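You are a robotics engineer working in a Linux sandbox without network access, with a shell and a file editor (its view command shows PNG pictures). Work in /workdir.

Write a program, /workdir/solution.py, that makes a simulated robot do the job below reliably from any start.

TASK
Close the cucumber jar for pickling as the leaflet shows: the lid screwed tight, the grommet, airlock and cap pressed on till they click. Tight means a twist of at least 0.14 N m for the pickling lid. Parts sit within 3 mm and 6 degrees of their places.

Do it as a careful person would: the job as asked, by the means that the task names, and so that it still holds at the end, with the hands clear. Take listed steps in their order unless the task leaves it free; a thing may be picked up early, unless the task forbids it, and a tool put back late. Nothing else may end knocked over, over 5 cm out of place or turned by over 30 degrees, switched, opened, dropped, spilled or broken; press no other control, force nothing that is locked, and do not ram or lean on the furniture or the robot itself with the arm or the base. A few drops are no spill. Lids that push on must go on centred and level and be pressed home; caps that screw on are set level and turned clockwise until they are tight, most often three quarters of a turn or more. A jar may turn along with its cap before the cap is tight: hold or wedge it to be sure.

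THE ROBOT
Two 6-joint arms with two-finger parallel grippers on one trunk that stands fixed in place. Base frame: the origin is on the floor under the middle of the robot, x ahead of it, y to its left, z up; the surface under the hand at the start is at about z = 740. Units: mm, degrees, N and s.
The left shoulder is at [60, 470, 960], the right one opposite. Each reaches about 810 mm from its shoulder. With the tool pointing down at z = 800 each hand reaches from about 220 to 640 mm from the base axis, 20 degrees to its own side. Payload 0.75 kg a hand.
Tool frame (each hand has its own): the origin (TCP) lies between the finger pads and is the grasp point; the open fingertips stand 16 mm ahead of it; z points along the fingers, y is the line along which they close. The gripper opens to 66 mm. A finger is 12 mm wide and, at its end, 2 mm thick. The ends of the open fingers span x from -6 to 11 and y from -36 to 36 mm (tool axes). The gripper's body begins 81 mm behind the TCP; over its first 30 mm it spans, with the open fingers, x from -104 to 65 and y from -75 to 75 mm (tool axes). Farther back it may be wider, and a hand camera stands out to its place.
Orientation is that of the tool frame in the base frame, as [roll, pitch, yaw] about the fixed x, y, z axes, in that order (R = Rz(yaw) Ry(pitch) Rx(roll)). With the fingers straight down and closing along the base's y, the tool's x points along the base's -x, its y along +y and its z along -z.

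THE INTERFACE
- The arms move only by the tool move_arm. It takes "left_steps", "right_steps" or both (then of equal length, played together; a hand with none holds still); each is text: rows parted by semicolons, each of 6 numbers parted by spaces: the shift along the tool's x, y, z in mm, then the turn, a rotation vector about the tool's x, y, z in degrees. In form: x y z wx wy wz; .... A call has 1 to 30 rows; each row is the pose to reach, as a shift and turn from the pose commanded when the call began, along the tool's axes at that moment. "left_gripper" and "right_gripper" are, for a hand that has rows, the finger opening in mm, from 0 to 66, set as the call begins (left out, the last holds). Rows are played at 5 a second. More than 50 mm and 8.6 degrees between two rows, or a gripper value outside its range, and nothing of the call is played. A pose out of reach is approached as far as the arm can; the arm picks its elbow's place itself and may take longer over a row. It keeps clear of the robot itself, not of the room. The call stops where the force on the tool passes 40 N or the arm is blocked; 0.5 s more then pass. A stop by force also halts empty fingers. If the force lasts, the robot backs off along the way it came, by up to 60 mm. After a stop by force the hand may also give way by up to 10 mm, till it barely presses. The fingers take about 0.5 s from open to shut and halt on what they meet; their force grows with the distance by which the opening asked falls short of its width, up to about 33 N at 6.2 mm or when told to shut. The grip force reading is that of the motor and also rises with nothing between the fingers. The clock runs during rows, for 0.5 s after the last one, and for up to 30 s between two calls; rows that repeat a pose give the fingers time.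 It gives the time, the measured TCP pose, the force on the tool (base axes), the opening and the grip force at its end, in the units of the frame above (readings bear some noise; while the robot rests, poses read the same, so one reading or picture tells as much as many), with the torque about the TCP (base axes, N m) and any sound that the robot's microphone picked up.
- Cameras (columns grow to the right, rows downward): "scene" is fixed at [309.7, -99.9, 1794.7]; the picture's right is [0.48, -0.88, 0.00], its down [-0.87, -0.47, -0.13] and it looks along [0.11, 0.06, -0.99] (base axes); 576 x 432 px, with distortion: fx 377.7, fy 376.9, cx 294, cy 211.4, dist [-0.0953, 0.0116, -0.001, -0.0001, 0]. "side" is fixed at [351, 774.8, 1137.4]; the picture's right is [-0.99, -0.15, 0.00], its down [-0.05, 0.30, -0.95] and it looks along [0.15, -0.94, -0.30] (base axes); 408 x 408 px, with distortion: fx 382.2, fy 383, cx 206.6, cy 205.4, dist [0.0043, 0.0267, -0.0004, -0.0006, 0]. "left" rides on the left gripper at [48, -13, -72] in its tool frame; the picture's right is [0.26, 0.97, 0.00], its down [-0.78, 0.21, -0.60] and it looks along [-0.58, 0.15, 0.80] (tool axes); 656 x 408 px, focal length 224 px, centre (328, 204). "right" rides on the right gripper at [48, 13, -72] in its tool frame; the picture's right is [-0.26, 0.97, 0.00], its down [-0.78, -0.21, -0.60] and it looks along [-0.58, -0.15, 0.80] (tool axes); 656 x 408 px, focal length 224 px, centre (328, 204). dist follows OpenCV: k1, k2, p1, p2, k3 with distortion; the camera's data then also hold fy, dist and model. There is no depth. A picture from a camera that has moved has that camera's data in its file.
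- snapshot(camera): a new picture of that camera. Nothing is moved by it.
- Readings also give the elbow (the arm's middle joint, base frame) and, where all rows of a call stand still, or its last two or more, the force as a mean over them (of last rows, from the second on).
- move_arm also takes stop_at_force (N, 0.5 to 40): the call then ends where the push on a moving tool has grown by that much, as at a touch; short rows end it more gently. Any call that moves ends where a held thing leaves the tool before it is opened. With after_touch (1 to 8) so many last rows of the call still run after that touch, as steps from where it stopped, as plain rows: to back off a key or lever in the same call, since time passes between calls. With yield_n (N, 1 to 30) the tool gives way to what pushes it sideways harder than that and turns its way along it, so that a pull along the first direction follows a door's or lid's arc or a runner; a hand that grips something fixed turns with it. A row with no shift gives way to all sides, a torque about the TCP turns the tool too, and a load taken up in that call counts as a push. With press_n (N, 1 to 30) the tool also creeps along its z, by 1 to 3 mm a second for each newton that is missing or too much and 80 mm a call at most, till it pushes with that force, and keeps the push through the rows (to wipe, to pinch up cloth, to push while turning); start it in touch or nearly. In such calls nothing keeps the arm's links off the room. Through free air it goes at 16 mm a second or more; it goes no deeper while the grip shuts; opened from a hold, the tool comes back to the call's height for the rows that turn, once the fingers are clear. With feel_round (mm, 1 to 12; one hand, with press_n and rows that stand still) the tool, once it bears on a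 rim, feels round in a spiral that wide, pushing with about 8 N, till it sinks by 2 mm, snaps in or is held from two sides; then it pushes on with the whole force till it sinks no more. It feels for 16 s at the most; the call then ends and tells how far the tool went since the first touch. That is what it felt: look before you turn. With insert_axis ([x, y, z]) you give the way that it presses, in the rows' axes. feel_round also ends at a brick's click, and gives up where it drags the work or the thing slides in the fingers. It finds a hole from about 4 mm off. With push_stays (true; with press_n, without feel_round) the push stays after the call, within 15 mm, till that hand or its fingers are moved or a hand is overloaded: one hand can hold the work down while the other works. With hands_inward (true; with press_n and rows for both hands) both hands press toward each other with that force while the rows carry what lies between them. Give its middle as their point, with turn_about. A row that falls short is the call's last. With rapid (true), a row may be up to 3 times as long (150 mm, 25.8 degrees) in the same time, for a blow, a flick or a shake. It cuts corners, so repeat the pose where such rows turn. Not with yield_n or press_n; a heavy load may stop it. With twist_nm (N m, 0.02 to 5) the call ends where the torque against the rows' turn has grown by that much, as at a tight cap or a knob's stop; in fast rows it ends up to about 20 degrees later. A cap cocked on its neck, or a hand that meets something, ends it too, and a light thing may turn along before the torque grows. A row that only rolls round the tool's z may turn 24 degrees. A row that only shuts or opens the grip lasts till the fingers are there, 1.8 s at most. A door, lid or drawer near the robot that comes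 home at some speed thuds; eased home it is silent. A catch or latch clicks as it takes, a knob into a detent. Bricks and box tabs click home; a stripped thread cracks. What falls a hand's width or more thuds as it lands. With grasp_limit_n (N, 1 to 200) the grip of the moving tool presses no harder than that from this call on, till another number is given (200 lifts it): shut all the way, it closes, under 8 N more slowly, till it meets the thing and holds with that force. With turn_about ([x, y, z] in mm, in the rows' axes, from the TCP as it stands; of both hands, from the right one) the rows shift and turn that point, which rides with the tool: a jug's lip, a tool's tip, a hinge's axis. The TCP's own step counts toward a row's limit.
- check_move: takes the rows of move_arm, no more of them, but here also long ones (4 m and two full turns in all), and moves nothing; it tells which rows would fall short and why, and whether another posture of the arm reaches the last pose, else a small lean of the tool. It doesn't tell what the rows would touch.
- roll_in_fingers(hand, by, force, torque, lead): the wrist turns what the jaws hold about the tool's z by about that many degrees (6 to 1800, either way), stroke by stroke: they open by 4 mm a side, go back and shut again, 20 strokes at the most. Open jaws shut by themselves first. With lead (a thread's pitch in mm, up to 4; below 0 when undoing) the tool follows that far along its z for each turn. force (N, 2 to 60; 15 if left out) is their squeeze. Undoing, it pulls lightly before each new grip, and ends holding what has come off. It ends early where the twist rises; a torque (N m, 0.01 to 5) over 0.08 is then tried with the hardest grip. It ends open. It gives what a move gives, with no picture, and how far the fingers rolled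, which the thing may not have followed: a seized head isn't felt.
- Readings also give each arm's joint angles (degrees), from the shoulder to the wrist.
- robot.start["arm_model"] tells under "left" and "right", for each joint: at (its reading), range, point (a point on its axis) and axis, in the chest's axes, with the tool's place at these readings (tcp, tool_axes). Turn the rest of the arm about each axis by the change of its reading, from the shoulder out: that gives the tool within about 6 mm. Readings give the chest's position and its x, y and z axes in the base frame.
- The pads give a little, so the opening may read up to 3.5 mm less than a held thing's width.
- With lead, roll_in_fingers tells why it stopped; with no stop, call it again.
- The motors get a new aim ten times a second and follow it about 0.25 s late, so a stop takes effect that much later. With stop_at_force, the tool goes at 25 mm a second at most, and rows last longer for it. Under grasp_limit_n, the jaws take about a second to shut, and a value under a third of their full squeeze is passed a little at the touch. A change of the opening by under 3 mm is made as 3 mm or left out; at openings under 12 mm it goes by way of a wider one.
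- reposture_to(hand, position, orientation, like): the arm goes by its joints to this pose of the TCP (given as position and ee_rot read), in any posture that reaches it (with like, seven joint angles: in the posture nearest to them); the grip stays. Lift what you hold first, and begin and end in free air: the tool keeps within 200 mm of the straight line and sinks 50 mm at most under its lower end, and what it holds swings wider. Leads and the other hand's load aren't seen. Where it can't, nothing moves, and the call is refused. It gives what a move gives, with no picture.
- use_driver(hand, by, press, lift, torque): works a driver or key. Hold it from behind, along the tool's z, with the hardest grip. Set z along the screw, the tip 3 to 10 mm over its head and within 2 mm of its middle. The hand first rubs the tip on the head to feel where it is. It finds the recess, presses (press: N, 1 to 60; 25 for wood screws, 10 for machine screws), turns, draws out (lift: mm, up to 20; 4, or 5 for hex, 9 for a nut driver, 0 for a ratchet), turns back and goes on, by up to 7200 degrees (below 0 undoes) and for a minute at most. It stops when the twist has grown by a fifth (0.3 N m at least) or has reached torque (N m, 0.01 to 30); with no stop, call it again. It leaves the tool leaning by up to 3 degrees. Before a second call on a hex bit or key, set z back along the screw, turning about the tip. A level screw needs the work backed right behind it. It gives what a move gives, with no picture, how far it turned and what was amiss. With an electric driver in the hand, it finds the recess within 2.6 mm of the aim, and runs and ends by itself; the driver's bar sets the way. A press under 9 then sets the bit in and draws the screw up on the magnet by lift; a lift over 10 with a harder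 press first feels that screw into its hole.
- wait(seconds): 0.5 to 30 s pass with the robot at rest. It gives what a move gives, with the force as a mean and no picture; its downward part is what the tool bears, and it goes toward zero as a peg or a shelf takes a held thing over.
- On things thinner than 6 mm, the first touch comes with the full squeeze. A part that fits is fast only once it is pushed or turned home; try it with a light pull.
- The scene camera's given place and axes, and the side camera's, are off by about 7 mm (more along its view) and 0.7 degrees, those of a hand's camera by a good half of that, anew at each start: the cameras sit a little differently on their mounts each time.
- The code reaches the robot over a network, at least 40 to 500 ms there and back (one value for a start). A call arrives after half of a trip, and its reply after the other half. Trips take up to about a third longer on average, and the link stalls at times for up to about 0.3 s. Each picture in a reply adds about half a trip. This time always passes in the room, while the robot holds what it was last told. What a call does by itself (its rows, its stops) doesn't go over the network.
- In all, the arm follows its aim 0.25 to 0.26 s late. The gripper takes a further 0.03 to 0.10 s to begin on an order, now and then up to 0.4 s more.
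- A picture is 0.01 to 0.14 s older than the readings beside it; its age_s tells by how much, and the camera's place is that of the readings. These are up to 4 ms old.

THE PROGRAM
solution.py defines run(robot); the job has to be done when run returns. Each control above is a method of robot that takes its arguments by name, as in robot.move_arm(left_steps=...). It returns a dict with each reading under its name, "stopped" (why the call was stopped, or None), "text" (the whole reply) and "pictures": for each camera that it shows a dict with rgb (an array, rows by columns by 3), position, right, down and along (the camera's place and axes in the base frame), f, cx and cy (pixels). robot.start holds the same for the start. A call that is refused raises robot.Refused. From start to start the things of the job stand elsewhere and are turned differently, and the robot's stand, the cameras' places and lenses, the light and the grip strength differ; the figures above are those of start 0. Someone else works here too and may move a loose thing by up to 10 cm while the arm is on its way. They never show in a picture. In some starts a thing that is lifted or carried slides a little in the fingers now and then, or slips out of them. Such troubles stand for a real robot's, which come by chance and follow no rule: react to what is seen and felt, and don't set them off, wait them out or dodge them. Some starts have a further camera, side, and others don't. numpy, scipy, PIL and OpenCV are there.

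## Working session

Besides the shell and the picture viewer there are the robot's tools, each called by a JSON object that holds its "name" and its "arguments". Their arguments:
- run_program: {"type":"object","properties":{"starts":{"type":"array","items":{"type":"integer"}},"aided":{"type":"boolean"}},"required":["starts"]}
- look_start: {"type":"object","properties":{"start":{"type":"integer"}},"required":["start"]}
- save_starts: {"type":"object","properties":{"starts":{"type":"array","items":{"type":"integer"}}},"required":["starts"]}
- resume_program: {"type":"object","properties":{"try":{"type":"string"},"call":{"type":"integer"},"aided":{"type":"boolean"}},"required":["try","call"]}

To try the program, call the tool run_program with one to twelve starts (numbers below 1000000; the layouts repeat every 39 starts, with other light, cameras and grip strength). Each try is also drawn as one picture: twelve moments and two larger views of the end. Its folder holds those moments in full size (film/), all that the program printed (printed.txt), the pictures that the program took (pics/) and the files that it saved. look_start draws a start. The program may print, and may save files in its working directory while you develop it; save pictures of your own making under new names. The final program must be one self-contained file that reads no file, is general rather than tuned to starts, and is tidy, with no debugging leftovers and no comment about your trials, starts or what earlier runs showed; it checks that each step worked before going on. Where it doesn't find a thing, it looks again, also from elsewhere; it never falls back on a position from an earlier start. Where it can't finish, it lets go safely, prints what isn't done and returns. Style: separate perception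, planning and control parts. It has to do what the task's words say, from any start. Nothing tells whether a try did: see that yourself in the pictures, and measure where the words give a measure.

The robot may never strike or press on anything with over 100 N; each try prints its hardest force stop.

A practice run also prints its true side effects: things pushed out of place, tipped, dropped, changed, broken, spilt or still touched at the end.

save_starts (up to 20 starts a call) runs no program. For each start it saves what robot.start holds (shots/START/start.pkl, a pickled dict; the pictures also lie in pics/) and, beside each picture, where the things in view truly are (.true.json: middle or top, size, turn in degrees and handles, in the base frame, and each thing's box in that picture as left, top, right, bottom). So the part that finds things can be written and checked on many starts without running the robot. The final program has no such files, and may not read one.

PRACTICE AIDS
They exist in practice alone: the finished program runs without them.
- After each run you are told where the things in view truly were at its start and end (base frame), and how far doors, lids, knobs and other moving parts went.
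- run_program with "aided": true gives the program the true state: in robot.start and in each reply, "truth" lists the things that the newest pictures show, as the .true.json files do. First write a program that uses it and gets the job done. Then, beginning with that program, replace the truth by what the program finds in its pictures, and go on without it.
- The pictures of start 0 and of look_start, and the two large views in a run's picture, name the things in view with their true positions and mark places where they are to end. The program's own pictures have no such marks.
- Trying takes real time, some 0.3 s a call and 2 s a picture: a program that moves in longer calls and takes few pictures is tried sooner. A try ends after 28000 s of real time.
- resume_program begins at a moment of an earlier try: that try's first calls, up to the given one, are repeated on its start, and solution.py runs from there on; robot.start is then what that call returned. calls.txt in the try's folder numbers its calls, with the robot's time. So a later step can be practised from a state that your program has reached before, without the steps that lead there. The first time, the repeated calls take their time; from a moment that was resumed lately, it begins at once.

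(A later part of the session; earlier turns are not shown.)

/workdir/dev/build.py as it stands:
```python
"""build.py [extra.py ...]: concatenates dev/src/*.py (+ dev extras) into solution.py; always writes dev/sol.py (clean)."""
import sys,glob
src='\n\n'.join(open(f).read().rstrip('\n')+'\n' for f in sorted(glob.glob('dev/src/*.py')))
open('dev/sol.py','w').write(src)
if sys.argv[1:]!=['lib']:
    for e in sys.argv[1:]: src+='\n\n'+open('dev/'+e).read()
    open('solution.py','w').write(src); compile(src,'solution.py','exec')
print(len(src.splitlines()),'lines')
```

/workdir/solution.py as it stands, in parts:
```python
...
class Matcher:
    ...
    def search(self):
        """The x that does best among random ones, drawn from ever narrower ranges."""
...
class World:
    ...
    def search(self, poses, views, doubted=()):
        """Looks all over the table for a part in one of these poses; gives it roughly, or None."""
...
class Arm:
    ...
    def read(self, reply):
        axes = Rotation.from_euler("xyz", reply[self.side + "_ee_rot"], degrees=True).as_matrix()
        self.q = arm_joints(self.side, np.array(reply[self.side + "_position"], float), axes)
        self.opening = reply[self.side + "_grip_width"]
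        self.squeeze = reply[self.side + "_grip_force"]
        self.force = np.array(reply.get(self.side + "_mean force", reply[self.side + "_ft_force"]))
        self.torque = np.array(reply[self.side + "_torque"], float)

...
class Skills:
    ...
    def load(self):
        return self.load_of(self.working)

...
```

```bash
cd /workdir
python3 - <<'EOF'
import glob,re,collections
C=collections.defaultdict(lambda:collections.Counter())
for d in sorted(glob.glob('/workdir/runs/0*')):
    n=int(d.split('/')[-1][:3])
    try: p=open(d+'/printed.txt').read(); s=open(d+'/solution.py').read()
    except Exception: continue
    if n<21 or n in (25,28) or 'press: in place' not in p: continue
    m=re.search(r'GROMMET: \[?Grip\(([^)]*)\)',s); g=m[1] if m else '?'
    C[g]['runs']+=1
    for part,k in re.findall(r'^(\w+): (the arm did not get there.*left the tool|the \w+ has slipped)',p,re.M):
        if n>=78 and 'slipped' in k: continue
        C[g][part]+=1
for g in C: print(g,dict(C[g]))
EOF
n=$(grep -n "SCREW" runs/079_start214/log.txt | head -1 | cut -d: -f1); python3 - <<'EOF'
import sys,re,pickle; 
log=open('/workdir/runs/079_start214/log.txt').read().splitlines()
f=open('/workdir/runs/079_start214/rec.pkl','rb'); i=0; last=None
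while True:
    try: nm,kw,r=pickle.load(f)
    except Exception: break
    for t in r.get('truth') or []:
        if t['name']=='cucumber jar':
            if last is None or abs((t['yaw']-last+180)%360-180)>3: print(i,t['centre'],t['yaw'],[l[:140] for l in log if l.split() and l.split()[0]==str(i)][:2]); last=t['yaw']
    i+=1
EOF
```

```text
12.9, 13.5, 9.8, 2.5, 6 {'runs': 67, 'weight': 5, 'grommet': 6, 'airlock': 1, 'lid': 2}
12.9, 13.5, 9.8, 4.5, 6 {'runs': 8, 'airlock': 1, 'weight': 1}
12.9, 13.5, 9.8, 4, 6 {'runs': 8, 'weight': 1, 'airlock': 2}
12.9, 13.5, 9.8, 3, 6 {'runs': 8, 'grommet': 1, 'lid': 1}
12.9, 12.5, 6, 3, 6 {'runs': 96, 'airlock': 8, 'weight': 3, 'grommet': 7, 'lid': 2, 'float': 2}
0 [487.0, -190.0, 822.0] -77.0 []
193 [486.0, -187.0, 822.0] -178.0 ["193 321.2   mv r 21 p [ 489.5 -192.2  927.4] F [-0.8  0.4  1.3] tz -0.3 g 39.1 26.4 {'twist_nm': 0.14} {'stopped': 'stopped in row 18 (right", '193 321.2     swung 121.0 -0.3']
194 [486.0, -187.0, 822.0] 175.0 ['194 322.9   mv r 5 p [ 489.7 -192.4  927.2] F [ 0.7  0.7 19.2] tz 0.69 g 39.1 27.6  ', '194 322.9     swung 129.0 0.69']
```

```bash
cd /workdir && ls && ls dev dev/src && wc -l dev/src/* && python3 dev/build.py && wc -l solution.py && md5sum solution.py
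```

```text
dev
fits
pics
runs
shots
solution.py
start0
v
dev:
act.py
ba.py
base0.py
build.py
ck.py
col.py
col2.py
dbg.py
drop.py
ed.py
exp.py
exp_servo.py
exp_survey.py
fing.py
kin.py
kin2.py
load.py
meas.py
mock.py
mont.py
pics.py
pm.py
pnp.py
rec.py
replay.py
rig0.pkl
sol.py
sol_020.py
sol_021.py
sol_026.py
sol_028.py
sol_029.py
sol_030.py
sol_031.py
solution_67eeb152.py
solution_c7f3c4d0.py
solution_d0b04350.py
solution_d1b377c1.py
solution_e405e712.py
src
src_c7f3
src_ctx10
src_ctx11
src_ctx13
src_ctx14
src_ctx5
src_ctx9
src_final1
src_run020
src_run021
stiff.py
summ.py
t_bias.py
t_colour.py
t_drag.py
t_drift.py
t_drift2.py
t_drift3.py
t_drift4.py
t_end.py
t_ends.py
t_ends2.py
t_ends3.py
t_entry.py
t_expo.py
t_fall.py
t_false.py
t_fing.py
t_fits.py
t_float.py
t_float2.py
t_ghost.py
t_ghost2.py
t_grom.py
t_hold.py
t_ident.py
t_jar.py
t_joint.py
t_k.py
t_mem.py
t_perch.py
t_plan.py
t_pop.py
t_prof.py
t_prof2.py
t_rings.py
t_rings2.py
t_rings3.py
t_slide.py
t_slips.py
t_snd.py
t_stand.py
t_stat.py
t_stem.py
t_survey.py
t_tr.py
t_twist.py
t_under.py
t_veil.py
t_world.py
tr.py
vis0.py
x211.py
x259.py
x259a.py
x259b.py
x259c.py
x260.py
x261.py
x45.py
x74.py
x89.py
x_drop2.py
x_settle.py

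dev/src:
10_geometry.py
15_parts.py
20_perception.py
25_world.py
30_planning.py
40_control.py
45_skills.py
50_job.py
   122 dev/src/10_geometry.py
   115 dev/src/15_parts.py
   596 dev/src/20_perception.py
   243 dev/src/25_world.py
   385 dev/src/30_planning.py
   199 dev/src/40_control.py
   378 dev/src/45_skills.py
   433 dev/src/50_job.py
  2471 total
2483 lines
2483 solution.py
67ddcb3bcff57ee5758015b1482d6d15  solution.py
```

```bash
cd /workdir && cp -r dev/src dev/src_ctx17 && cat dev/src/50_job.py
```

```text
# =============================================================================================
# The job
# =============================================================================================

@dataclass(frozen=True)
class Seat:
    """Heights of a part's underside over the table: as it enters, lies loose and is fastened."""
    entry: float
    rest: float
    home: float
    clicks: int = 0            # how many fits have snapped in once this part is in place
    cocked: float = 5.0        # the greatest lean at which it can still be fastened
    drop: float = 0.0          # how far it falls after it is let go

    @property
    def gate(self):
        return self.entry - self.rest - self.drop

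    @property
    def rise(self):
        return self.gate + 22

    def holds(self, thing, fastened):
        """Whether a part's height and lean are right, before or after it is fastened."""
        lean = angle_between(thing.axis, UP)
        highest = self.home + 5 if fastened else self.rest + 4 + lean / 10
        return (self.home - 4 < thing.foot[2] - TABLE_Z < highest
                and lean < (5 if fastened else self.cocked))


SEATS = {PRESS: Seat(165, 122, 122), WEIGHT: Seat(165, 125.5, 125.5), LID: Seat(165, 159, 151.5),
         GROMMET: Seat(186.5, 180.5, 179, 1, 38), AIRLOCK: Seat(196, 177, 176, 2),
         FLOAT: Seat(268, 210, 210, 2, 10, 38), CAP: Seat(268, 261, 260, 3)}
# Shifts of the aim for each try at an opening that a part has missed.
AIMS = np.array([[0, 0, 0], [0, 0, 0], [1.5, 0, 0], [-1.5, 0, 0], [0, 1.5, 0], [0, -1.5, 0]])
PUSHES_IN_GRIP = (9, 12, 15, 18, 21, 24, 27, 30)
PUSHES = PUSHES_IN_GRIP + (33, 36, 40)
LIGHT_PUSH, FIRM_PUSH = 6, 14  # on the lid while it is turned
THREAD_PITCH = 6.0
TIGHT = 0.14
SNUG = 0.16                    # a twist as read, beyond what a lid that runs free shows
TWIST_MARGINS = (1, 0.3), (2, 0.15), (3, 0.1)      # readings in a row, and their least excess
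ATTEMPTS = 8


def tight(twists):
    """Whether the last twists read leave TIGHT or more when the joints' friction is taken off."""
    return any(min(twists[-count:]) > TIGHT + spare for count, spare in TWIST_MARGINS)


class Job(Skills):
    """The leaflet's steps, each one checked and, if need be, done again."""

    def goal(self, shape):
        """The pose in which a part is to be let go."""
        things = self.world.things
        centre = things[LID if LID in self.world.stack else JAR].foot
        if shape is WEIGHT:
            stray = (things[PRESS].foot - centre) * LEVEL
            centre = centre + unit(stray) * max(level_length(stray) - 1, 0)
        return Thing(shape, centre * LEVEL + (TABLE_Z + SEATS[shape].rest + SEATS[shape].drop) * UP)

    def on_table(self, shape):
        return shape in self.world.things and self.world.things[shape].foot[2] < TABLE_Z + 100

    def fetch(self, shape):
        """Gets a part into a hand that can put it in its place, by way of the table if need be."""
        rise = SEATS[shape].rise
        if self.hold and self.planner.headed(self.hold, self.goal(shape), rise).cost > 30:
            self.put_aside()
        for _ in range(5):
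            if self.hold:
                return
            if shape not in self.world.things:
                self.find(shape)
            goal = self.goal(shape)
            stance, rest = self.planner.first_leg(self.world.things[shape], goal, rise)
            self.pick(stance)
            if rest is not goal:
                self.set_down(rest)
        raise Trouble(f"the {shape.name} does not get to the jar")

    def aimed(self, shape):
        """The stance for the part in hand at its goal."""
        stance = self.planner.headed(self.hold, self.goal(shape), SEATS[shape].rise)
        if not np.isfinite(stance.cost):
            raise Trouble(f"the {shape.name} is held in a way that does not reach the jar")
        return stance

    def approach(self, shape):
        """Carries the part in hand to a little over its opening, looking at the jar on the way."""
        rise, stance = SEATS[shape].rise, self.aimed(shape)
        over = self.planner.joints(stance, self.goal(shape), rise)
        view = self.look(self.world.things[self.world.anchor], stance.side, over)
        self.watch_load(view)
        if not self.track(view):
            self.find_jar()
        stance = self.aimed(shape)
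        self.go(stance.side, self.planner.joints(stance, self.goal(shape), rise))
        return stance

    def lower(self, stance, goal):
        """Lowers the part in hand toward its goal; tells whether it got there."""
        shape, foot = goal.shape, stance.held.foot
        lowest = {GROMMET: 2.0, FLOAT: 1.5}.get(shape, -5.0)
        bears = self.feel_down(stance, goal, foot, lowest, SEATS[shape].gate)
        if bears or shape is GROMMET:
            self.body.relax(stance.side)
        if shape is GROMMET:
            return True        # once it is let go, it finds the hole by itself
        self.watch_load(self.view(stance.side))
        height = self.offset(replace(stance, held=self.load), goal, self.load.foot)[2]
        if shape is FLOAT:
            return height < SEATS[shape].gate - 7
        if height < -3.5 and not bears:
            raise Trouble(f"nothing bears the {shape.name} where the jar was")
        return height < 3.5

    def insert(self, shape):
        """Puts the part in hand in its place and lets it go."""
        seat, stance = SEATS[shape], self.approach(shape)
        for aim in AIMS:
            self.slide(stance, self.goal(shape), seat.gate + 6)
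            view = self.view(stance.side)
            self.watch_load(view, closely=shape in (GROMMET, AIRLOCK, FLOAT))
            seen = [self.track(view, 1.5, each) for each in (AIRLOCK, LID)
                    if each in self.world.stack]
            if False in seen and not any(seen):
                raise Trouble(f"the jar does not show under the {shape.name}")
            stance, goal = replace(stance, held=self.load), self.goal(shape).moved(aim)
            if self.lower(stance, goal):
                break
        else:
            raise Trouble(f"the {shape.name} does not go in")
        if shape is AIRLOCK:
            self.shove(shape, stance.held.foot, PUSHES_IN_GRIP)
        self.leave(stance, goal)

    def leave(self, stance, goal):
        """Lets go of a part at its goal; one that has play there is centred first."""
        seat, foot = SEATS[goal.shape], stance.held.foot
        if goal.shape in (PRESS, WEIGHT, FLOAT):
            self.centre(stance, goal, foot, self.offset(stance, goal, foot)[2] + 1)
        thing = goal.moved(self.offset(stance, goal, foot) * LEVEL)
        self.world.stack.append(goal.shape)
        self.let_go(stance, thing, seat.rise + 10)
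        self.world.put(thing.moved(-seat.drop * UP))

    def stray(self, shape):
        """Looks at a part in the jar from above; tells how far it is off the jar's middle."""
        world = self.world
        view = self.look(world.things[JAR], opening=WIDE_OPEN, slants=STEEP)
        for each in (shape, JAR):
            fit = world.fit(view, world.things[each], spread_of(2, 0.7))
            if fit and fit.good:
                world.put(fit.thing)
            elif each is shape:
                raise Trouble(f"the {shape.name} does not show in the jar")
        return level_length(world.things[shape].foot - world.things[JAR].foot)

    def reach_for(self, shape, stances_on, rise):
        """Brings the open fingers to a part that is in its place; gives their stance."""
        thing = self.world.things[shape]
        stances = [stance.charged(3 * (stance.side != self.working))
                   for stance in stances_on(thing, rise)]
        stance = stances[np.argmin(costs_of(stances))]
        if not np.isfinite(stance.cost):
            raise Trouble(f"neither hand gets to the {shape.name}")
        over = self.planner.joints(stance, thing, rise)
        if stance.side != self.working:
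            self.track(self.look(self.world.things[self.world.anchor], stance.side, over))
        thing = self.world.things[shape]
        self.go(stance.side, self.planner.joints(stance, thing, rise), stance.grip.opening)
        self.slide(stance, thing, 7)
        return stance

    def centre_in_jar(self, shape):
        """Takes the press or the weight again and shifts it until it is in the jar's middle."""
        for allowed in (1.1, 1.5, 2.0):
            if self.stray(shape) < allowed:
                return
            stance = self.reach_for(shape, self.planner.stances, SEATS[shape].rise)
            thing = self.world.things[shape]
            self.grasp(stance, thing)
            self.world.stack.remove(shape)
            goal = Thing(shape, self.world.things[JAR].foot * LEVEL + thing.foot[2] * UP)
            self.leave(self.hold, goal)
        if self.stray(shape) > 3:
            raise Trouble(f"the {shape.name} stays off the jar's middle")

    def swing(self, stance, lid, creep, angles, push, **options):
        """Turns the lid clockwise through these angles while pushing on it.

        The hand creeps by so much for each degree. Tells the angle reached and if it stopped.
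        """
        tcp, axes = replace(stance, heading=stance.heading - angles).tool(lid)
        path = self.rig.joints(stance.side, tcp + np.outer(angles, creep), axes)
        stopped = self.body.bear(stance.side, path, push, stance.pinch, **options)
        return rotvec_of(stance.tool(lid)[1] @ self.tool()[1].T)[2], stopped

    def settle(self, stance):
        """Pushes the jar flat by its lid: let go while tipped, it would jolt what lies in it."""
        self.body.bear(stance.side, [self.arm.q] * 3, FIRM_PUSH, stance.pinch)
        self.body.relax(stance.side)

    def stroke(self, stance, span, creep, twists):
        """Grips the lid and turns it: briskly while it runs free, then in short, firm steps.

        Tells the angle, and adds the twist after each of these steps to twists.
        """
        lid, angle, snug = self.world.things[LID], 0.0, twists[-1] > SNUG
        self.slide(stance, lid, 5)
        self.close_on(stance, lid)
        if not snug:
            arc = max(span - 12, 25)
            angles = np.linspace(0, arc, int(arc / 7.5) + 2)[1:]
            angle, stopped = self.swing(stance, lid, creep, angles, LIGHT_PUSH, twist_nm=TIGHT)
            snug = stopped or self.arm.torque[2] > SNUG
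        for _ in range(4):
            if snug and angle < span - 6 and not tight(twists):
                angle, _ = self.swing(stance, lid, creep, angle + np.linspace(3, 11, 4), FIRM_PUSH)
                twists.append(self.arm.torque[2])
                snug = twists[-1] > SNUG
        self.settle(stance)
        self.body.grip(stance.side, stance.grip.opening)
        return angle

    def screw(self):
        """Screws the lid tight, stroke by stroke; the push on it keeps the jar from turning.

        Where the strokes drag the jar along, the next ones lean the other way.
        """
        world, twists, origin = self.world, [0.0], None
        stance, span = self.planner.stroke(world.things[LID], self.working)
        side, descent = stance.side, -THREAD_PITCH / 360 * UP
        self.go(side, self.planner.joints(stance, world.things[LID], 22), stance.grip.opening)
        for _ in range(int(900 / span) + 3):
            if not any(self.track(self.view(side)) for _ in range(2)):
                raise Trouble("the lid is not where it was")
            origin = origin or world.things[LID]
            drift = (world.things[LID].foot - origin.foot) * LEVEL
            creep = descent - unit(drift) * np.clip(level_length(drift) - 1, 0, 4) / span
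            angle = self.stroke(stance, span, creep, twists)
            lid = world.things[LID].moved(angle * descent)
            world.put(lid)
            turned = replace(stance, heading=stance.heading - angle)
            if tight(twists):
                self.slide(turned, lid, 25)
                if lid.foot[2] > TABLE_Z + SEATS[LID].home + 3.5:
                    raise Trouble("the lid jams before it is down")
                print(f"lid: tight, with a twist of {twists[-1]:.2f} N m read at the wrist")
                return
            headings = np.linspace(turned.heading, stance.heading, int(span / 10) + 1)
            back = self.planner.joints(replace(stance, heading=headings), lid, 20)
            self.body.travel({side: [self.planner.joints(turned, lid, 8), *back]})
        raise Trouble("the lid does not get tight")

    def clicked(self, shape):
        """Whether all fits up to this part were heard to snap in, and none to pop out since."""
        return self.body.clicks >= SEATS[shape].clicks

    def shove(self, shape, point, pushes):
        """Pushes straight down, harder each time, until the part is heard to snap in."""
        q = self.arm.q
        for push in pushes:
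            if self.clicked(shape) or self.body.bear(self.working, [q] * 3, push, point):
                break
        self.body.relax(self.working)

    def press_home(self, shape):
        """Presses on a part with the fingertips until it clicks."""
        stance = self.planner.pressing(self.world.things[shape], self.working)
        over = self.planner.joints(stance, self.world.things[shape], 25)
        if stance.side != self.working:
            self.track(self.look(self.world.things[LID], stance.side, over))
        thing = self.world.things[shape]
        self.go(stance.side, self.planner.joints(stance, thing, 25), stance.grip.opening)
        self.slide(stance, thing, 11)
        if not self.feel_down(stance, thing, stance.pinch, -7.0, 1.0):
            raise Trouble(f"the fingertips do not meet the {shape.name}")
        self.shove(shape, stance.pinch, PUSHES)
        self.slide(stance, thing, 35)
        if shape is CAP and not self.clicked(shape):
            self.press_under_cap()
        if not self.clicked(shape):
            raise Trouble(f"the {shape.name} did not click")

    def press_under_cap(self):
        """Pushes the airlock down by its body, as the jolt of the cap can loosen the grommet."""
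        stance = self.reach_for(AIRLOCK, self.planner.stances_under_cap, HOVER)
        airlock, side = self.world.things[AIRLOCK], stance.side
        self.close_on(stance, airlock)
        self.body.relax(side)
        self.shove(CAP, stance.pinch, PUSHES_IN_GRIP)
        self.body.grip(side, 0, 5, grasp_limit_n=3)
        self.body.relax(side)
        self.body.grip(side, self.arm.opening + 4, 3)
        self.let_go(stance, airlock, HOVER)

    def inspect(self, shape, fastened):
        """Looks whether a part sits on the jar's axis, at about its height and upright enough."""
        world, seat = self.world, SEATS[shape]
        view = self.look(world.things[shape], opening=50, slants=STEEP if shape is FLOAT else HIGH)
        if shape is not LID:
            self.track(view, 2)
        guess = Thing(shape, world.things[LID].foot * LEVEL + world.things[shape].foot[2] * UP)
        play = {LID: 3.0, FLOAT: 2.0}.get(shape, 0.7)
        fit = world.fit(view, guess, spread_of(play, 2, 0 if shape is FLOAT else 2))
        if shape is GROMMET and not (fastened or fit and fit.support > 0.8):
            fit = world.fit(view, guess.moved(2 * UP), spread_of(2, 2, 14))
        if shape is FLOAT and not (fit and fit.good):
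            fit = world.fit(view.through_mouth(world.things[AIRLOCK]), guess, spread_of(play, 2))
        if not (fit and fit.good):
            raise Trouble(f"the {shape.name} does not show in its place")
        if not seat.holds(fit.thing, fastened):
            raise Trouble(f"the {shape.name} sits askew")
        if shape is LID:
            world.move_stack(Thing(LID, fit.thing.foot))
        else:
            world.put(guess)

    def fasten(self, shape):
        """Does what the leaflet asks once a part is in its place, and checks the outcome."""
        if shape in (PRESS, WEIGHT):
            self.centre_in_jar(shape)
            return
        self.inspect(shape, fastened=False)
        if shape is LID:
            self.screw()
        elif not self.clicked(shape):
            self.press_home(AIRLOCK if shape is FLOAT else shape)
        else:
            return
        self.inspect(shape, fastened=True)

    def find_on_jar(self, shape):
        """Looks for a part in and on the jar, from above and aslant; tells whether it is there."""
        world, seat = self.world, SEATS[shape]
        guesses = [Thing(shape, self.goal(shape).foot * LEVEL + (TABLE_Z + height) * UP)
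                   for height in sorted({seat.home, seat.rest, seat.entry})]
        world.put(guesses[-1])
        views = [self.look_down(guesses[0]), self.look(guesses[0], slants=ASLANT)]
        world.remove(shape)
        self.track(views[0])
        if shape is AIRLOCK and world.bare(views[0], GROMMET):
            return False
        spreads = [spread_of(1.5, 2, 1.5), spread_of(6, 2, 7), spread_of(2, 2, seat.cocked / 2.5)]
        thing = agreed_pose(views, product(guesses, spreads))
        if not thing and LID in world.stack:
            views = [self.look(world.things[LID], slants=each) for each in (STEEP, OBLIQUE)]
            thing = world.search_stack(shape, views)
        if thing:
            world.put(thing)
            if seat.holds(thing, fastened=False):
                world.stack.append(shape)
        return bool(thing)

    def recover(self, shape):
        """Backs off after trouble and finds out where the jar and the part are now.

        A part in hand is set down to be taken anew, unless a moved jar accounts for the trouble.
        """
        self.back_off()
        with suppress(Trouble):
            self.feel()
        stood = self.world.things[JAR].foot
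        if not self.on_table(shape):
            self.find_jar()
        if self.hold and level_length(self.world.things[JAR].foot - stood) < 5:
            with suppress(Trouble):
                self.put_aside()
        if self.hold:
            return
        if shape in self.world.stack:
            self.world.stack.remove(shape)
        if self.on_table(shape) or not self.find_on_jar(shape):
            self.find(shape)

    def place(self, shape):
        """One step of the leaflet, taken up again from how things are after any trouble."""
        self.planner.shunned = []
        for attempt in range(ATTEMPTS):
            try:
                if attempt:
                    self.recover(shape)
                if shape not in self.world.stack:
                    self.fetch(shape)
                    self.insert(shape)
                self.fasten(shape)
                return
            except Trouble as trouble:
                print(f"{shape.name}: {trouble}")
                if self.working:
                    self.planner.shunned.append((self.working, self.arm.q))
        raise Trouble(f"the {shape.name} is not in place after {ATTEMPTS} attempts")

    def take_stock(self):
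        """Finds the jar and the parts, looking again for any that the first look has missed."""
        self.survey()
        with suppress(Trouble):
            self.find_jar()
        if JAR not in self.world.things:
            raise Trouble("there is no jar in sight")
        for shape in PARTS:
            with suppress(Trouble):
                if shape not in self.world.things:
                    self.find(shape)

    def withdraw(self):
        """Sets down whatever is held and takes the hands clear."""
        mishaps = Trouble, self.body.robot.Refused
        with suppress(*mishaps):
            self.back_off()
        with suppress(*mishaps):
            if self.hold:
                self.put_aside()
        with suppress(*mishaps):
            self.park()
        if self.hold:
            print(f"The {self.hold.held.shape.name} is still held: it could not be set down.")


def run(robot):
    job, undone = Job(robot), list(PARTS)
    try:
        job.take_stock()
        while undone:
            job.place(undone[0])
            print(f"{undone.pop(0).name}: in place")
    except (Trouble, robot.Refused) as trouble:
        print(f"Stopped: {trouble}. Not done: {', '.join(shape.name for shape in undone)}.")
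    finally:
        job.withdraw()
```

```bash
cd /workdir && cat dev/src/45_skills.py
```

```text
# Poses of the left hand for looking round: TCP, heading, tilt and sideways lean.
SURVEY = (((260, 200, 1060), 0, -5, 0), ((430, 190, 1050), 25, -12, -14),
          ((440, 300, 1040), 10, -6, 14), ((380, 400, 1050), 85, 12, 10),
          ((290, 300, 1070), 55, -15, -14))
PARKED = ((300, 540, 1110), 10, 0, 0)
MID_TABLE = np.array([380.0, 0.0, 0.0])


def posture(side, tcp, heading, tilt, lean, lift=0.0):
    s = SIDES[side]
    axes = hand_axes(s * heading, tilt) @ about(0, s * lean)
    return arm_joints(side, np.array(tcp) * [1.0, -s, 1.0] + lift * UP, axes)


class Skills:
    """Looking, carrying and feeling, with one arm at a time while the other one is parked."""

    def __init__(self, robot):
        self.body, self.world = Body(robot), World()
        self.planner, self.rig = Planner(self.world), self.world.rig
        self.views = {}            # the newest view of each camera
        self.working = None        # the arm that is not parked
        self.hold = None           # the stance in which a part is held

    # ---- Moving

    @property
    def arm(self):
        return self.body.arms[self.working]

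    def load_of(self, side):
        """The part in a hand, in its tool frame."""
        return self.hold.held if self.hold and self.hold.side == side else None

    @property
    def load(self):
        return self.load_of(self.working)

    def tool(self):
        return self.rig.tool(self.working, self.arm.q)

    def feel(self):
        """Checks after a move that the load is still held and that the arm has met nothing."""
        if self.hold and self.body.arms[self.hold.side].opening < SHUT:
            side = self.hold.side
            lost = self.hold.held.carried(*self.rig.tool(side, self.body.arms[side].q))
            self.hold = None
            if not self.world.over_jar(lost):
                self.world.put(table_poses(lost.shape, lost.shape.leans, lost.middle)[0])
            raise Trouble(f"the {lost.shape.name} has slipped out of the fingers")
        if self.body.leaning:
            raise Trouble("the arm has touched something")

    def go(self, side, q, opening=None):
        """Moves an arm on a clear way to these joint angles; an empty hand takes this opening."""
        if side != self.working:
            self.park()
        self.working = side
        opening = None if self.load else opening
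        width = max(opening or 0, self.arm.opening)
        path = self.planner.route(side, self.arm.q, q, width, self.load)
        if not path:
            self.back_off()
            path = self.planner.route(side, self.arm.q, q, width, self.load)
        if not path:
            raise Trouble("there is no clear way for the arm")
        self.body.travel({side: path}, opening)
        self.feel()

    def park(self):
        if self.working:
            self.go(self.working, posture(self.working, *PARKED))
        self.working = None

    def slide(self, stance, thing, end):
        """Moves the tool straight up or down to a height over its stance on a thing."""
        start = self.offset(stance, thing, stance.pinch)[2]
        rises = np.linspace(start, end, int(abs(end - start) / 20) + 2)[1:]
        self.body.travel({stance.side: self.planner.joints(stance, thing, rises)})
        self.feel()

    def back_off(self):
        """Takes the working hand up and away from whatever it is at, empty fingers opened."""
        if not self.working:
            return
        self.body.relax(self.working)
        if not self.load and self.arm.squeeze > 1.5:
            self.body.grip(self.working, min(self.arm.opening + 12, WIDE_OPEN))
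        tcp, axes = self.tool()
        for way in (UP, -axes[:, 2]):
            path = self.rig.joints(self.working, tcp + np.outer([20, 40, 60], way), axes)
            if np.isfinite(awkwardness(path)).all() and np.abs(path - self.arm.q).max() < 40:
                self.body.travel({self.working: path})
                return

    def offset(self, stance, thing, point):
        """How far a point of the tool is from where the stance on the thing has it."""
        return -self.body.miss(stance.side, self.planner.joints(stance, thing), point)

    def step(self, stance, thing, point, height, **options):
        """One short move of a point of the tool toward a height over its place."""
        self.body.nudge(stance.side, self.planner.joints(stance, thing, height), point, **options)
        self.feel()
        return self.offset(stance, thing, point)

    def centre(self, stance, thing, point, height):
        for _ in range(8):
            if level_length(self.offset(stance, thing, point)) < 0.7:
                return
            self.step(stance, thing, point, height)

    def feel_down(self, stance, thing, point, lowest, gate=-np.inf):
        """Lowers a point of the tool toward its place; tells whether it came to bear on something.

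        The gate is the height of a narrow opening: there it is centred anew and goes in gently.
        """
        offset, free, patience = self.offset(stance, thing, point), self.arm.force[2], 6
        for _ in range(40):
            height = offset[2]
            if height < lowest:
                break
            gap = height - gate
            if -1 < gap < 6 and level_length(offset) > 1 and patience:
                stride, patience = min(0.4, gap - 2), patience - 1
            else:
                stride = np.clip((min(gap, height) if gap > -4 else height) - 4.5, 3.5, 12)
            offset = self.step(stance, thing, point, max(height - stride, lowest - 1.5))
            stuck = height - offset[2] < 0.5 * stride
            if self.body.slipping or self.arm.force[2] > max(free, 1) + (2.5 if stuck else 6):
                return True
            if not stuck or stride < 1:
                free = max(free, self.arm.force[2])
        return False

    # ---- Looking

    def view(self, camera):
        self.views[camera] = self.rig.aim(self.body.picture(camera))
        return self.views[camera]

    def survey(self):
        """Looks round with both hands, calibrates the arms and finds what is on the table."""
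        world, views = self.world, []
        for lift in (0.0, 50.0):
            for pose in SURVEY + (PARKED,):
                self.body.travel({side: [posture(side, *pose, lift)] for side in SIDES})
                views += map(self.body.picture, ["scene"] if pose is PARKED else SIDES)
            world.hands = [side for side in SIDES if not dazzled(taken_by(side, views))]
            views = [view for view in views if view.camera in world.hands + ["scene"]]
            if world.calibrate(views):
                break
        else:
            raise Trouble("too few parts are in sight to calibrate the cameras")
        self.views = {view.camera: view for view in views}
        for shape in (JAR,) + PARTS:
            if shape not in world.things:
                if thing := world.search(table_poses(shape, shape.leans[:1]), views):
                    world.put(thing)
        found = find_leaflet(self.views["scene"], world.others()), find_block(views, world.others())
        world.obstacles = list(filter(None, found))

    def look_round(self, views):
        """Yields these views, and then more and more of them from all over the table."""
        if views:
            yield views
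        sides = [side for side in self.world.hands if not self.load_of(side)]
        for side, pose in product(sorted(sides, key=lambda side: side != self.working), SURVEY):
            options = np.array([posture(side, *pose, lift) for lift in (0.0, 40.0, 80.0)])
            options = options[np.isfinite(awkwardness(options))]
            options = options[self.planner.clearance(side, options, WIDE_OPEN) > 25]
            if len(options):
                self.go(side, options[0], WIDE_OPEN)
                views = views + [self.view(side)]
                if len(views) > 1:
                    yield views
        self.park()
        yield [self.view("scene")] + views

    def sweep(self, poses, first_views):
        """Yields where a part in one of these poses seems to be, no place more than twice."""
        offered = []
        for views in self.look_round(first_views):
            if thing := self.world.search(poses, views, offered):
                offered.append(thing.middle)
                yield thing

    def look(self, thing, side=None, q=None, opening=None, slants=HIGH):
        """A view of a thing from a hand near these joint angles, or near where it is."""
        side, q = side or self.working, self.arm.q if q is None else q
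        load = self.load_of(side)
        width = self.body.arms[side].opening if load or not opening else opening
        q = self.planner.outlook(self.views[side], q, thing, width, load, slants)
        self.go(side, q, opening)
        return self.view(side)

    def look_down(self, thing):
        """A view of a thing from straight above, from an empty hand if one gets there."""
        top = max(other.hull()[..., 2].max() for other in [thing, *self.world.others()]
                  if level_length(other.middle - thing.middle) < 60)
        options = []
        for side, inward in product(self.world.hands, (0.0, 0.2, 0.4, 0.7)):
            load = self.load_of(side)
            height = top + 70 + (load.shape.height / 2 if load else 0)
            point = (1 - inward) * thing.middle * LEVEL + inward * MID_TABLE + height * UP
            cost, q = self.planner.over(side, point, load)
            cost += 3 * (side != self.working) + 15 * bool(load) + 60 * inward
            options.append((cost, side, q))
        cost, side, q = min(options, key=lambda option: option[0])
        if not np.isfinite(cost):
            raise Trouble(f"neither hand gets over the {thing.shape.name}")
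        return self.look(thing, side, q, WIDE_OPEN, STEEP)

    def measure(self, shape, view):
        """Finds a part on the table anew in a close view, which also refines the calibration."""
        world, known = self.world, self.world.things[shape]
        fits = world.fit_either_way([view], known, spread_of(4, 1, 0, 4 * known.lying), 0.15)
        if not (fits and (fit := fits[0]).good):
            return False
        if np.linalg.norm(fit.thing.foot - known.foot) > 3:
            world.put(fit.thing)
        world.sight(view, list(world.marks), 1.5)
        world.adjust([view])
        known = world.things[shape] if shape in world.marks else fit.thing
        fit = world.fit(view, known, spread_of(2, 0.5, 0, 2 * known.lying))
        if fit and fit.good:
            world.things[shape] = fit.thing
        return True

    def track(self, view, doubt=3.0, shape=None):
        """Finds the jar anew in a view, by its anchor or this part.

        Tells whether that was seen, or gives None where too much of it is hidden to tell.
        """
        known = self.world.things[shape or self.world.anchor]
        fit = self.world.fit(view, known, spread_of(doubt, 0.7), self.load)
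        if not (fit and fit.good):
            return False if fit and fit.visible > 0.4 else None
        hazy = known.shape is JAR and self.load
        if not hazy or level_length(fit.thing.foot - known.foot) > 4:
            self.world.move_stack(fit.thing)
        return True

    def find_jar(self):
        """Looks at the jar from above, after searching the table for it if it has been moved."""
        world = self.world
        if JAR in world.things and self.track(self.look_down(world.things[world.anchor]), 4):
            return
        shape = LID if LID in world.stack else JAR
        height = world.things[LID].foot[2] if shape is LID else TABLE_Z
        for thing in self.sweep([Thing(shape, height * UP)], []):
            world.move_stack(thing)
            if self.track(self.look_down(world.things[world.anchor]), 5):
                return
        raise Trouble("the jar is nowhere to be seen")

    def find(self, shape):
        """Finds a part on the table however it lies, looking first where it last was.

        A poor likeness counts only if the whole table shows no better one.
        """
        world, fits = self.world, []
        views = [self.look_down(world.things[shape])] if shape in world.things else []
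        for thing in self.sweep(table_poses(shape, shape.leans), views):
            world.put(thing)
            close = [self.look_down(thing), self.look(thing, slants=OBLIQUE)]
            if fit := world.identify(thing, close):
                fits.append(fit)
                if fit.support > 0.7:
                    break
        if not fits:
            world.remove(shape)
            raise Trouble(f"the {shape.name} is nowhere to be seen")
        world.put(max(fits, key=lambda fit: fit.support).thing)

    def watch_load(self, view, closely=False):
        """Looks at the part in hand and takes note if it has slid between the fingers.

        Only a close watch heeds small shifts, and a part that the grip has put out of shape.
        """
        tcp, axes = self.tool()
        expected = self.load.carried(tcp, axes)
        squashed = max(2 * self.hold.grip.radius - self.arm.opening - 1, 0)
        if expected.shape is GROMMET and not closely:
            return

        def fitted(doubt):
            pinch = tcp + axes @ self.hold.pinch
            return fit_outline(view, expected, spread_in_grip(expected, pinch, axes[:, 1], doubt))

        still = fitted(0.4)
        moved = still if still.support > 0.88 else max(fitted(2.0), fitted(6.0), key=Fit.merit)
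        slid = (np.linalg.norm(moved.thing.foot - expected.foot) > 2 + squashed
                or angle_between(moved.thing.axis, expected.axis) > 3 + squashed)
        if slid and moved.good and moved.support > max(0.72, still.support + 0.1):
            self.hold = replace(self.hold, held=moved.thing.seen_from(tcp, axes))
        elif closely and still.support > 0.7:
            self.hold = replace(self.hold, held=still.thing.seen_from(tcp, axes))
        elif still.support < 0.45 and still.visible > 0.3 and expected.shape is not GROMMET:
            raise Trouble(f"the {expected.shape.name} is no longer in the fingers as it was taken")

    # ---- Handling

    def close_on(self, stance, thing):
        grip = stance.grip
        for _ in range(5):
            offset = self.step(stance, thing, stance.pinch, 0.0, height_weight=1.5)
            if np.linalg.norm(offset) < 1.5 or self.arm.force[2] > 10:
                break
        if np.linalg.norm(offset) > 5:
            raise Trouble(f"the fingers do not get round the {thing.shape.name}")
        self.body.grip(stance.side, 0, 4 if grip.force > 8 else 9, grasp_limit_n=grip.force)
        give = 11 if thing.shape is GROMMET else 7
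        if not -give < self.arm.opening - 2 * grip.radius < 2.5:
            raise Trouble(f"the fingers did not close on the {thing.shape.name}")

    def grasp(self, stance, thing):
        """Shuts the fingers on a part, which then counts as held and centred between them."""
        self.close_on(stance, thing)
        held, height = thing.seen_from(*self.tool()), stance.grip.height
        axis = unit(held.axis * [1, 0, 1])
        held = Thing(thing.shape, held.at(height) * [1, 0, 1] - height * axis, axis)
        self.hold = replace(stance, held=held)
        self.world.remove(thing.shape)

    def pick(self, stance):
        """Takes a part from where it lies and lifts it."""
        shape, side, world = stance.held.shape, stance.side, self.world
        known = world.things[shape]
        hover = self.planner.joints(stance, known, HOVER)
        view = self.look(known, side, hover, stance.grip.opening)
        seen, thing = self.measure(shape, view), world.things[shape]
        if (not seen or level_length(thing.middle - known.middle) > 20
                or angle_between(thing.axis, known.axis) > 20):
            raise Trouble(f"the {shape.name} is not where it was")
        hover = self.planner.joints(stance, thing, HOVER)
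        if not np.abs(hover - self.arm.q).max() < 2:
            self.go(side, hover)
        self.slide(stance, thing, 7)
        fit = world.fit(self.view(side), thing, spread_of(1.5, 0.7, 0, 1.5 * thing.lying))
        if not (fit and fit.good):
            raise Trouble(f"the {shape.name} is not between the fingers")
        self.grasp(stance, fit.thing)
        self.slide(stance, fit.thing, HOVER)
        self.watch_load(self.view(side))

    def let_go(self, stance, thing, rise):
        """Opens the fingers from a part that rests in this pose, and takes the hand up."""
        self.hold = None
        self.body.grip(stance.side, stance.grip.opening)
        if self.arm.opening < stance.grip.opening - 4:
            self.body.grip(stance.side, stance.grip.opening, 4)
        if self.arm.opening < stance.grip.opening - 4:     # wedged in an opening
            self.body.grip(stance.side, max(self.arm.opening - 4, 0))
        self.world.put(thing)
        self.slide(stance, thing, rise)

    def set_down(self, rest, doubt=0.0):
        """Leaves the part in hand on the table; doubt is how much lower it may hang than known."""
        rise = max(HOVER, doubt + 25)
        stance = self.planner.headed(self.hold, rest, rise)
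        if not np.isfinite(stance.cost):
            raise Trouble(f"the {rest.shape.name} cannot be set down there")
        self.go(stance.side, self.planner.joints(stance, rest, rise))
        self.slide(stance, rest, doubt + 6)
        self.feel_down(stance, rest, stance.pinch, -5.0)
        self.body.relax(stance.side)
        self.let_go(stance, rest.moved(self.offset(stance, rest, stance.pinch) * LEVEL), rise)

    def put_aside(self):
        """Sets the part in hand down wherever that is easiest, however it hangs in the fingers."""
        shape = self.hold.held.shape
        doubt = 0.8 * shape.height
        rests = self.planner.rests(shape, lying=True)
        if not rests:
            raise Trouble(f"there is no room to set the {shape.name} down")
        costs = [self.planner.headed(self.hold, rest, doubt + 25).cost + 50 * rest.lying
                 for rest in rests]
        self.set_down(rests[np.argmin(costs)], doubt)
```

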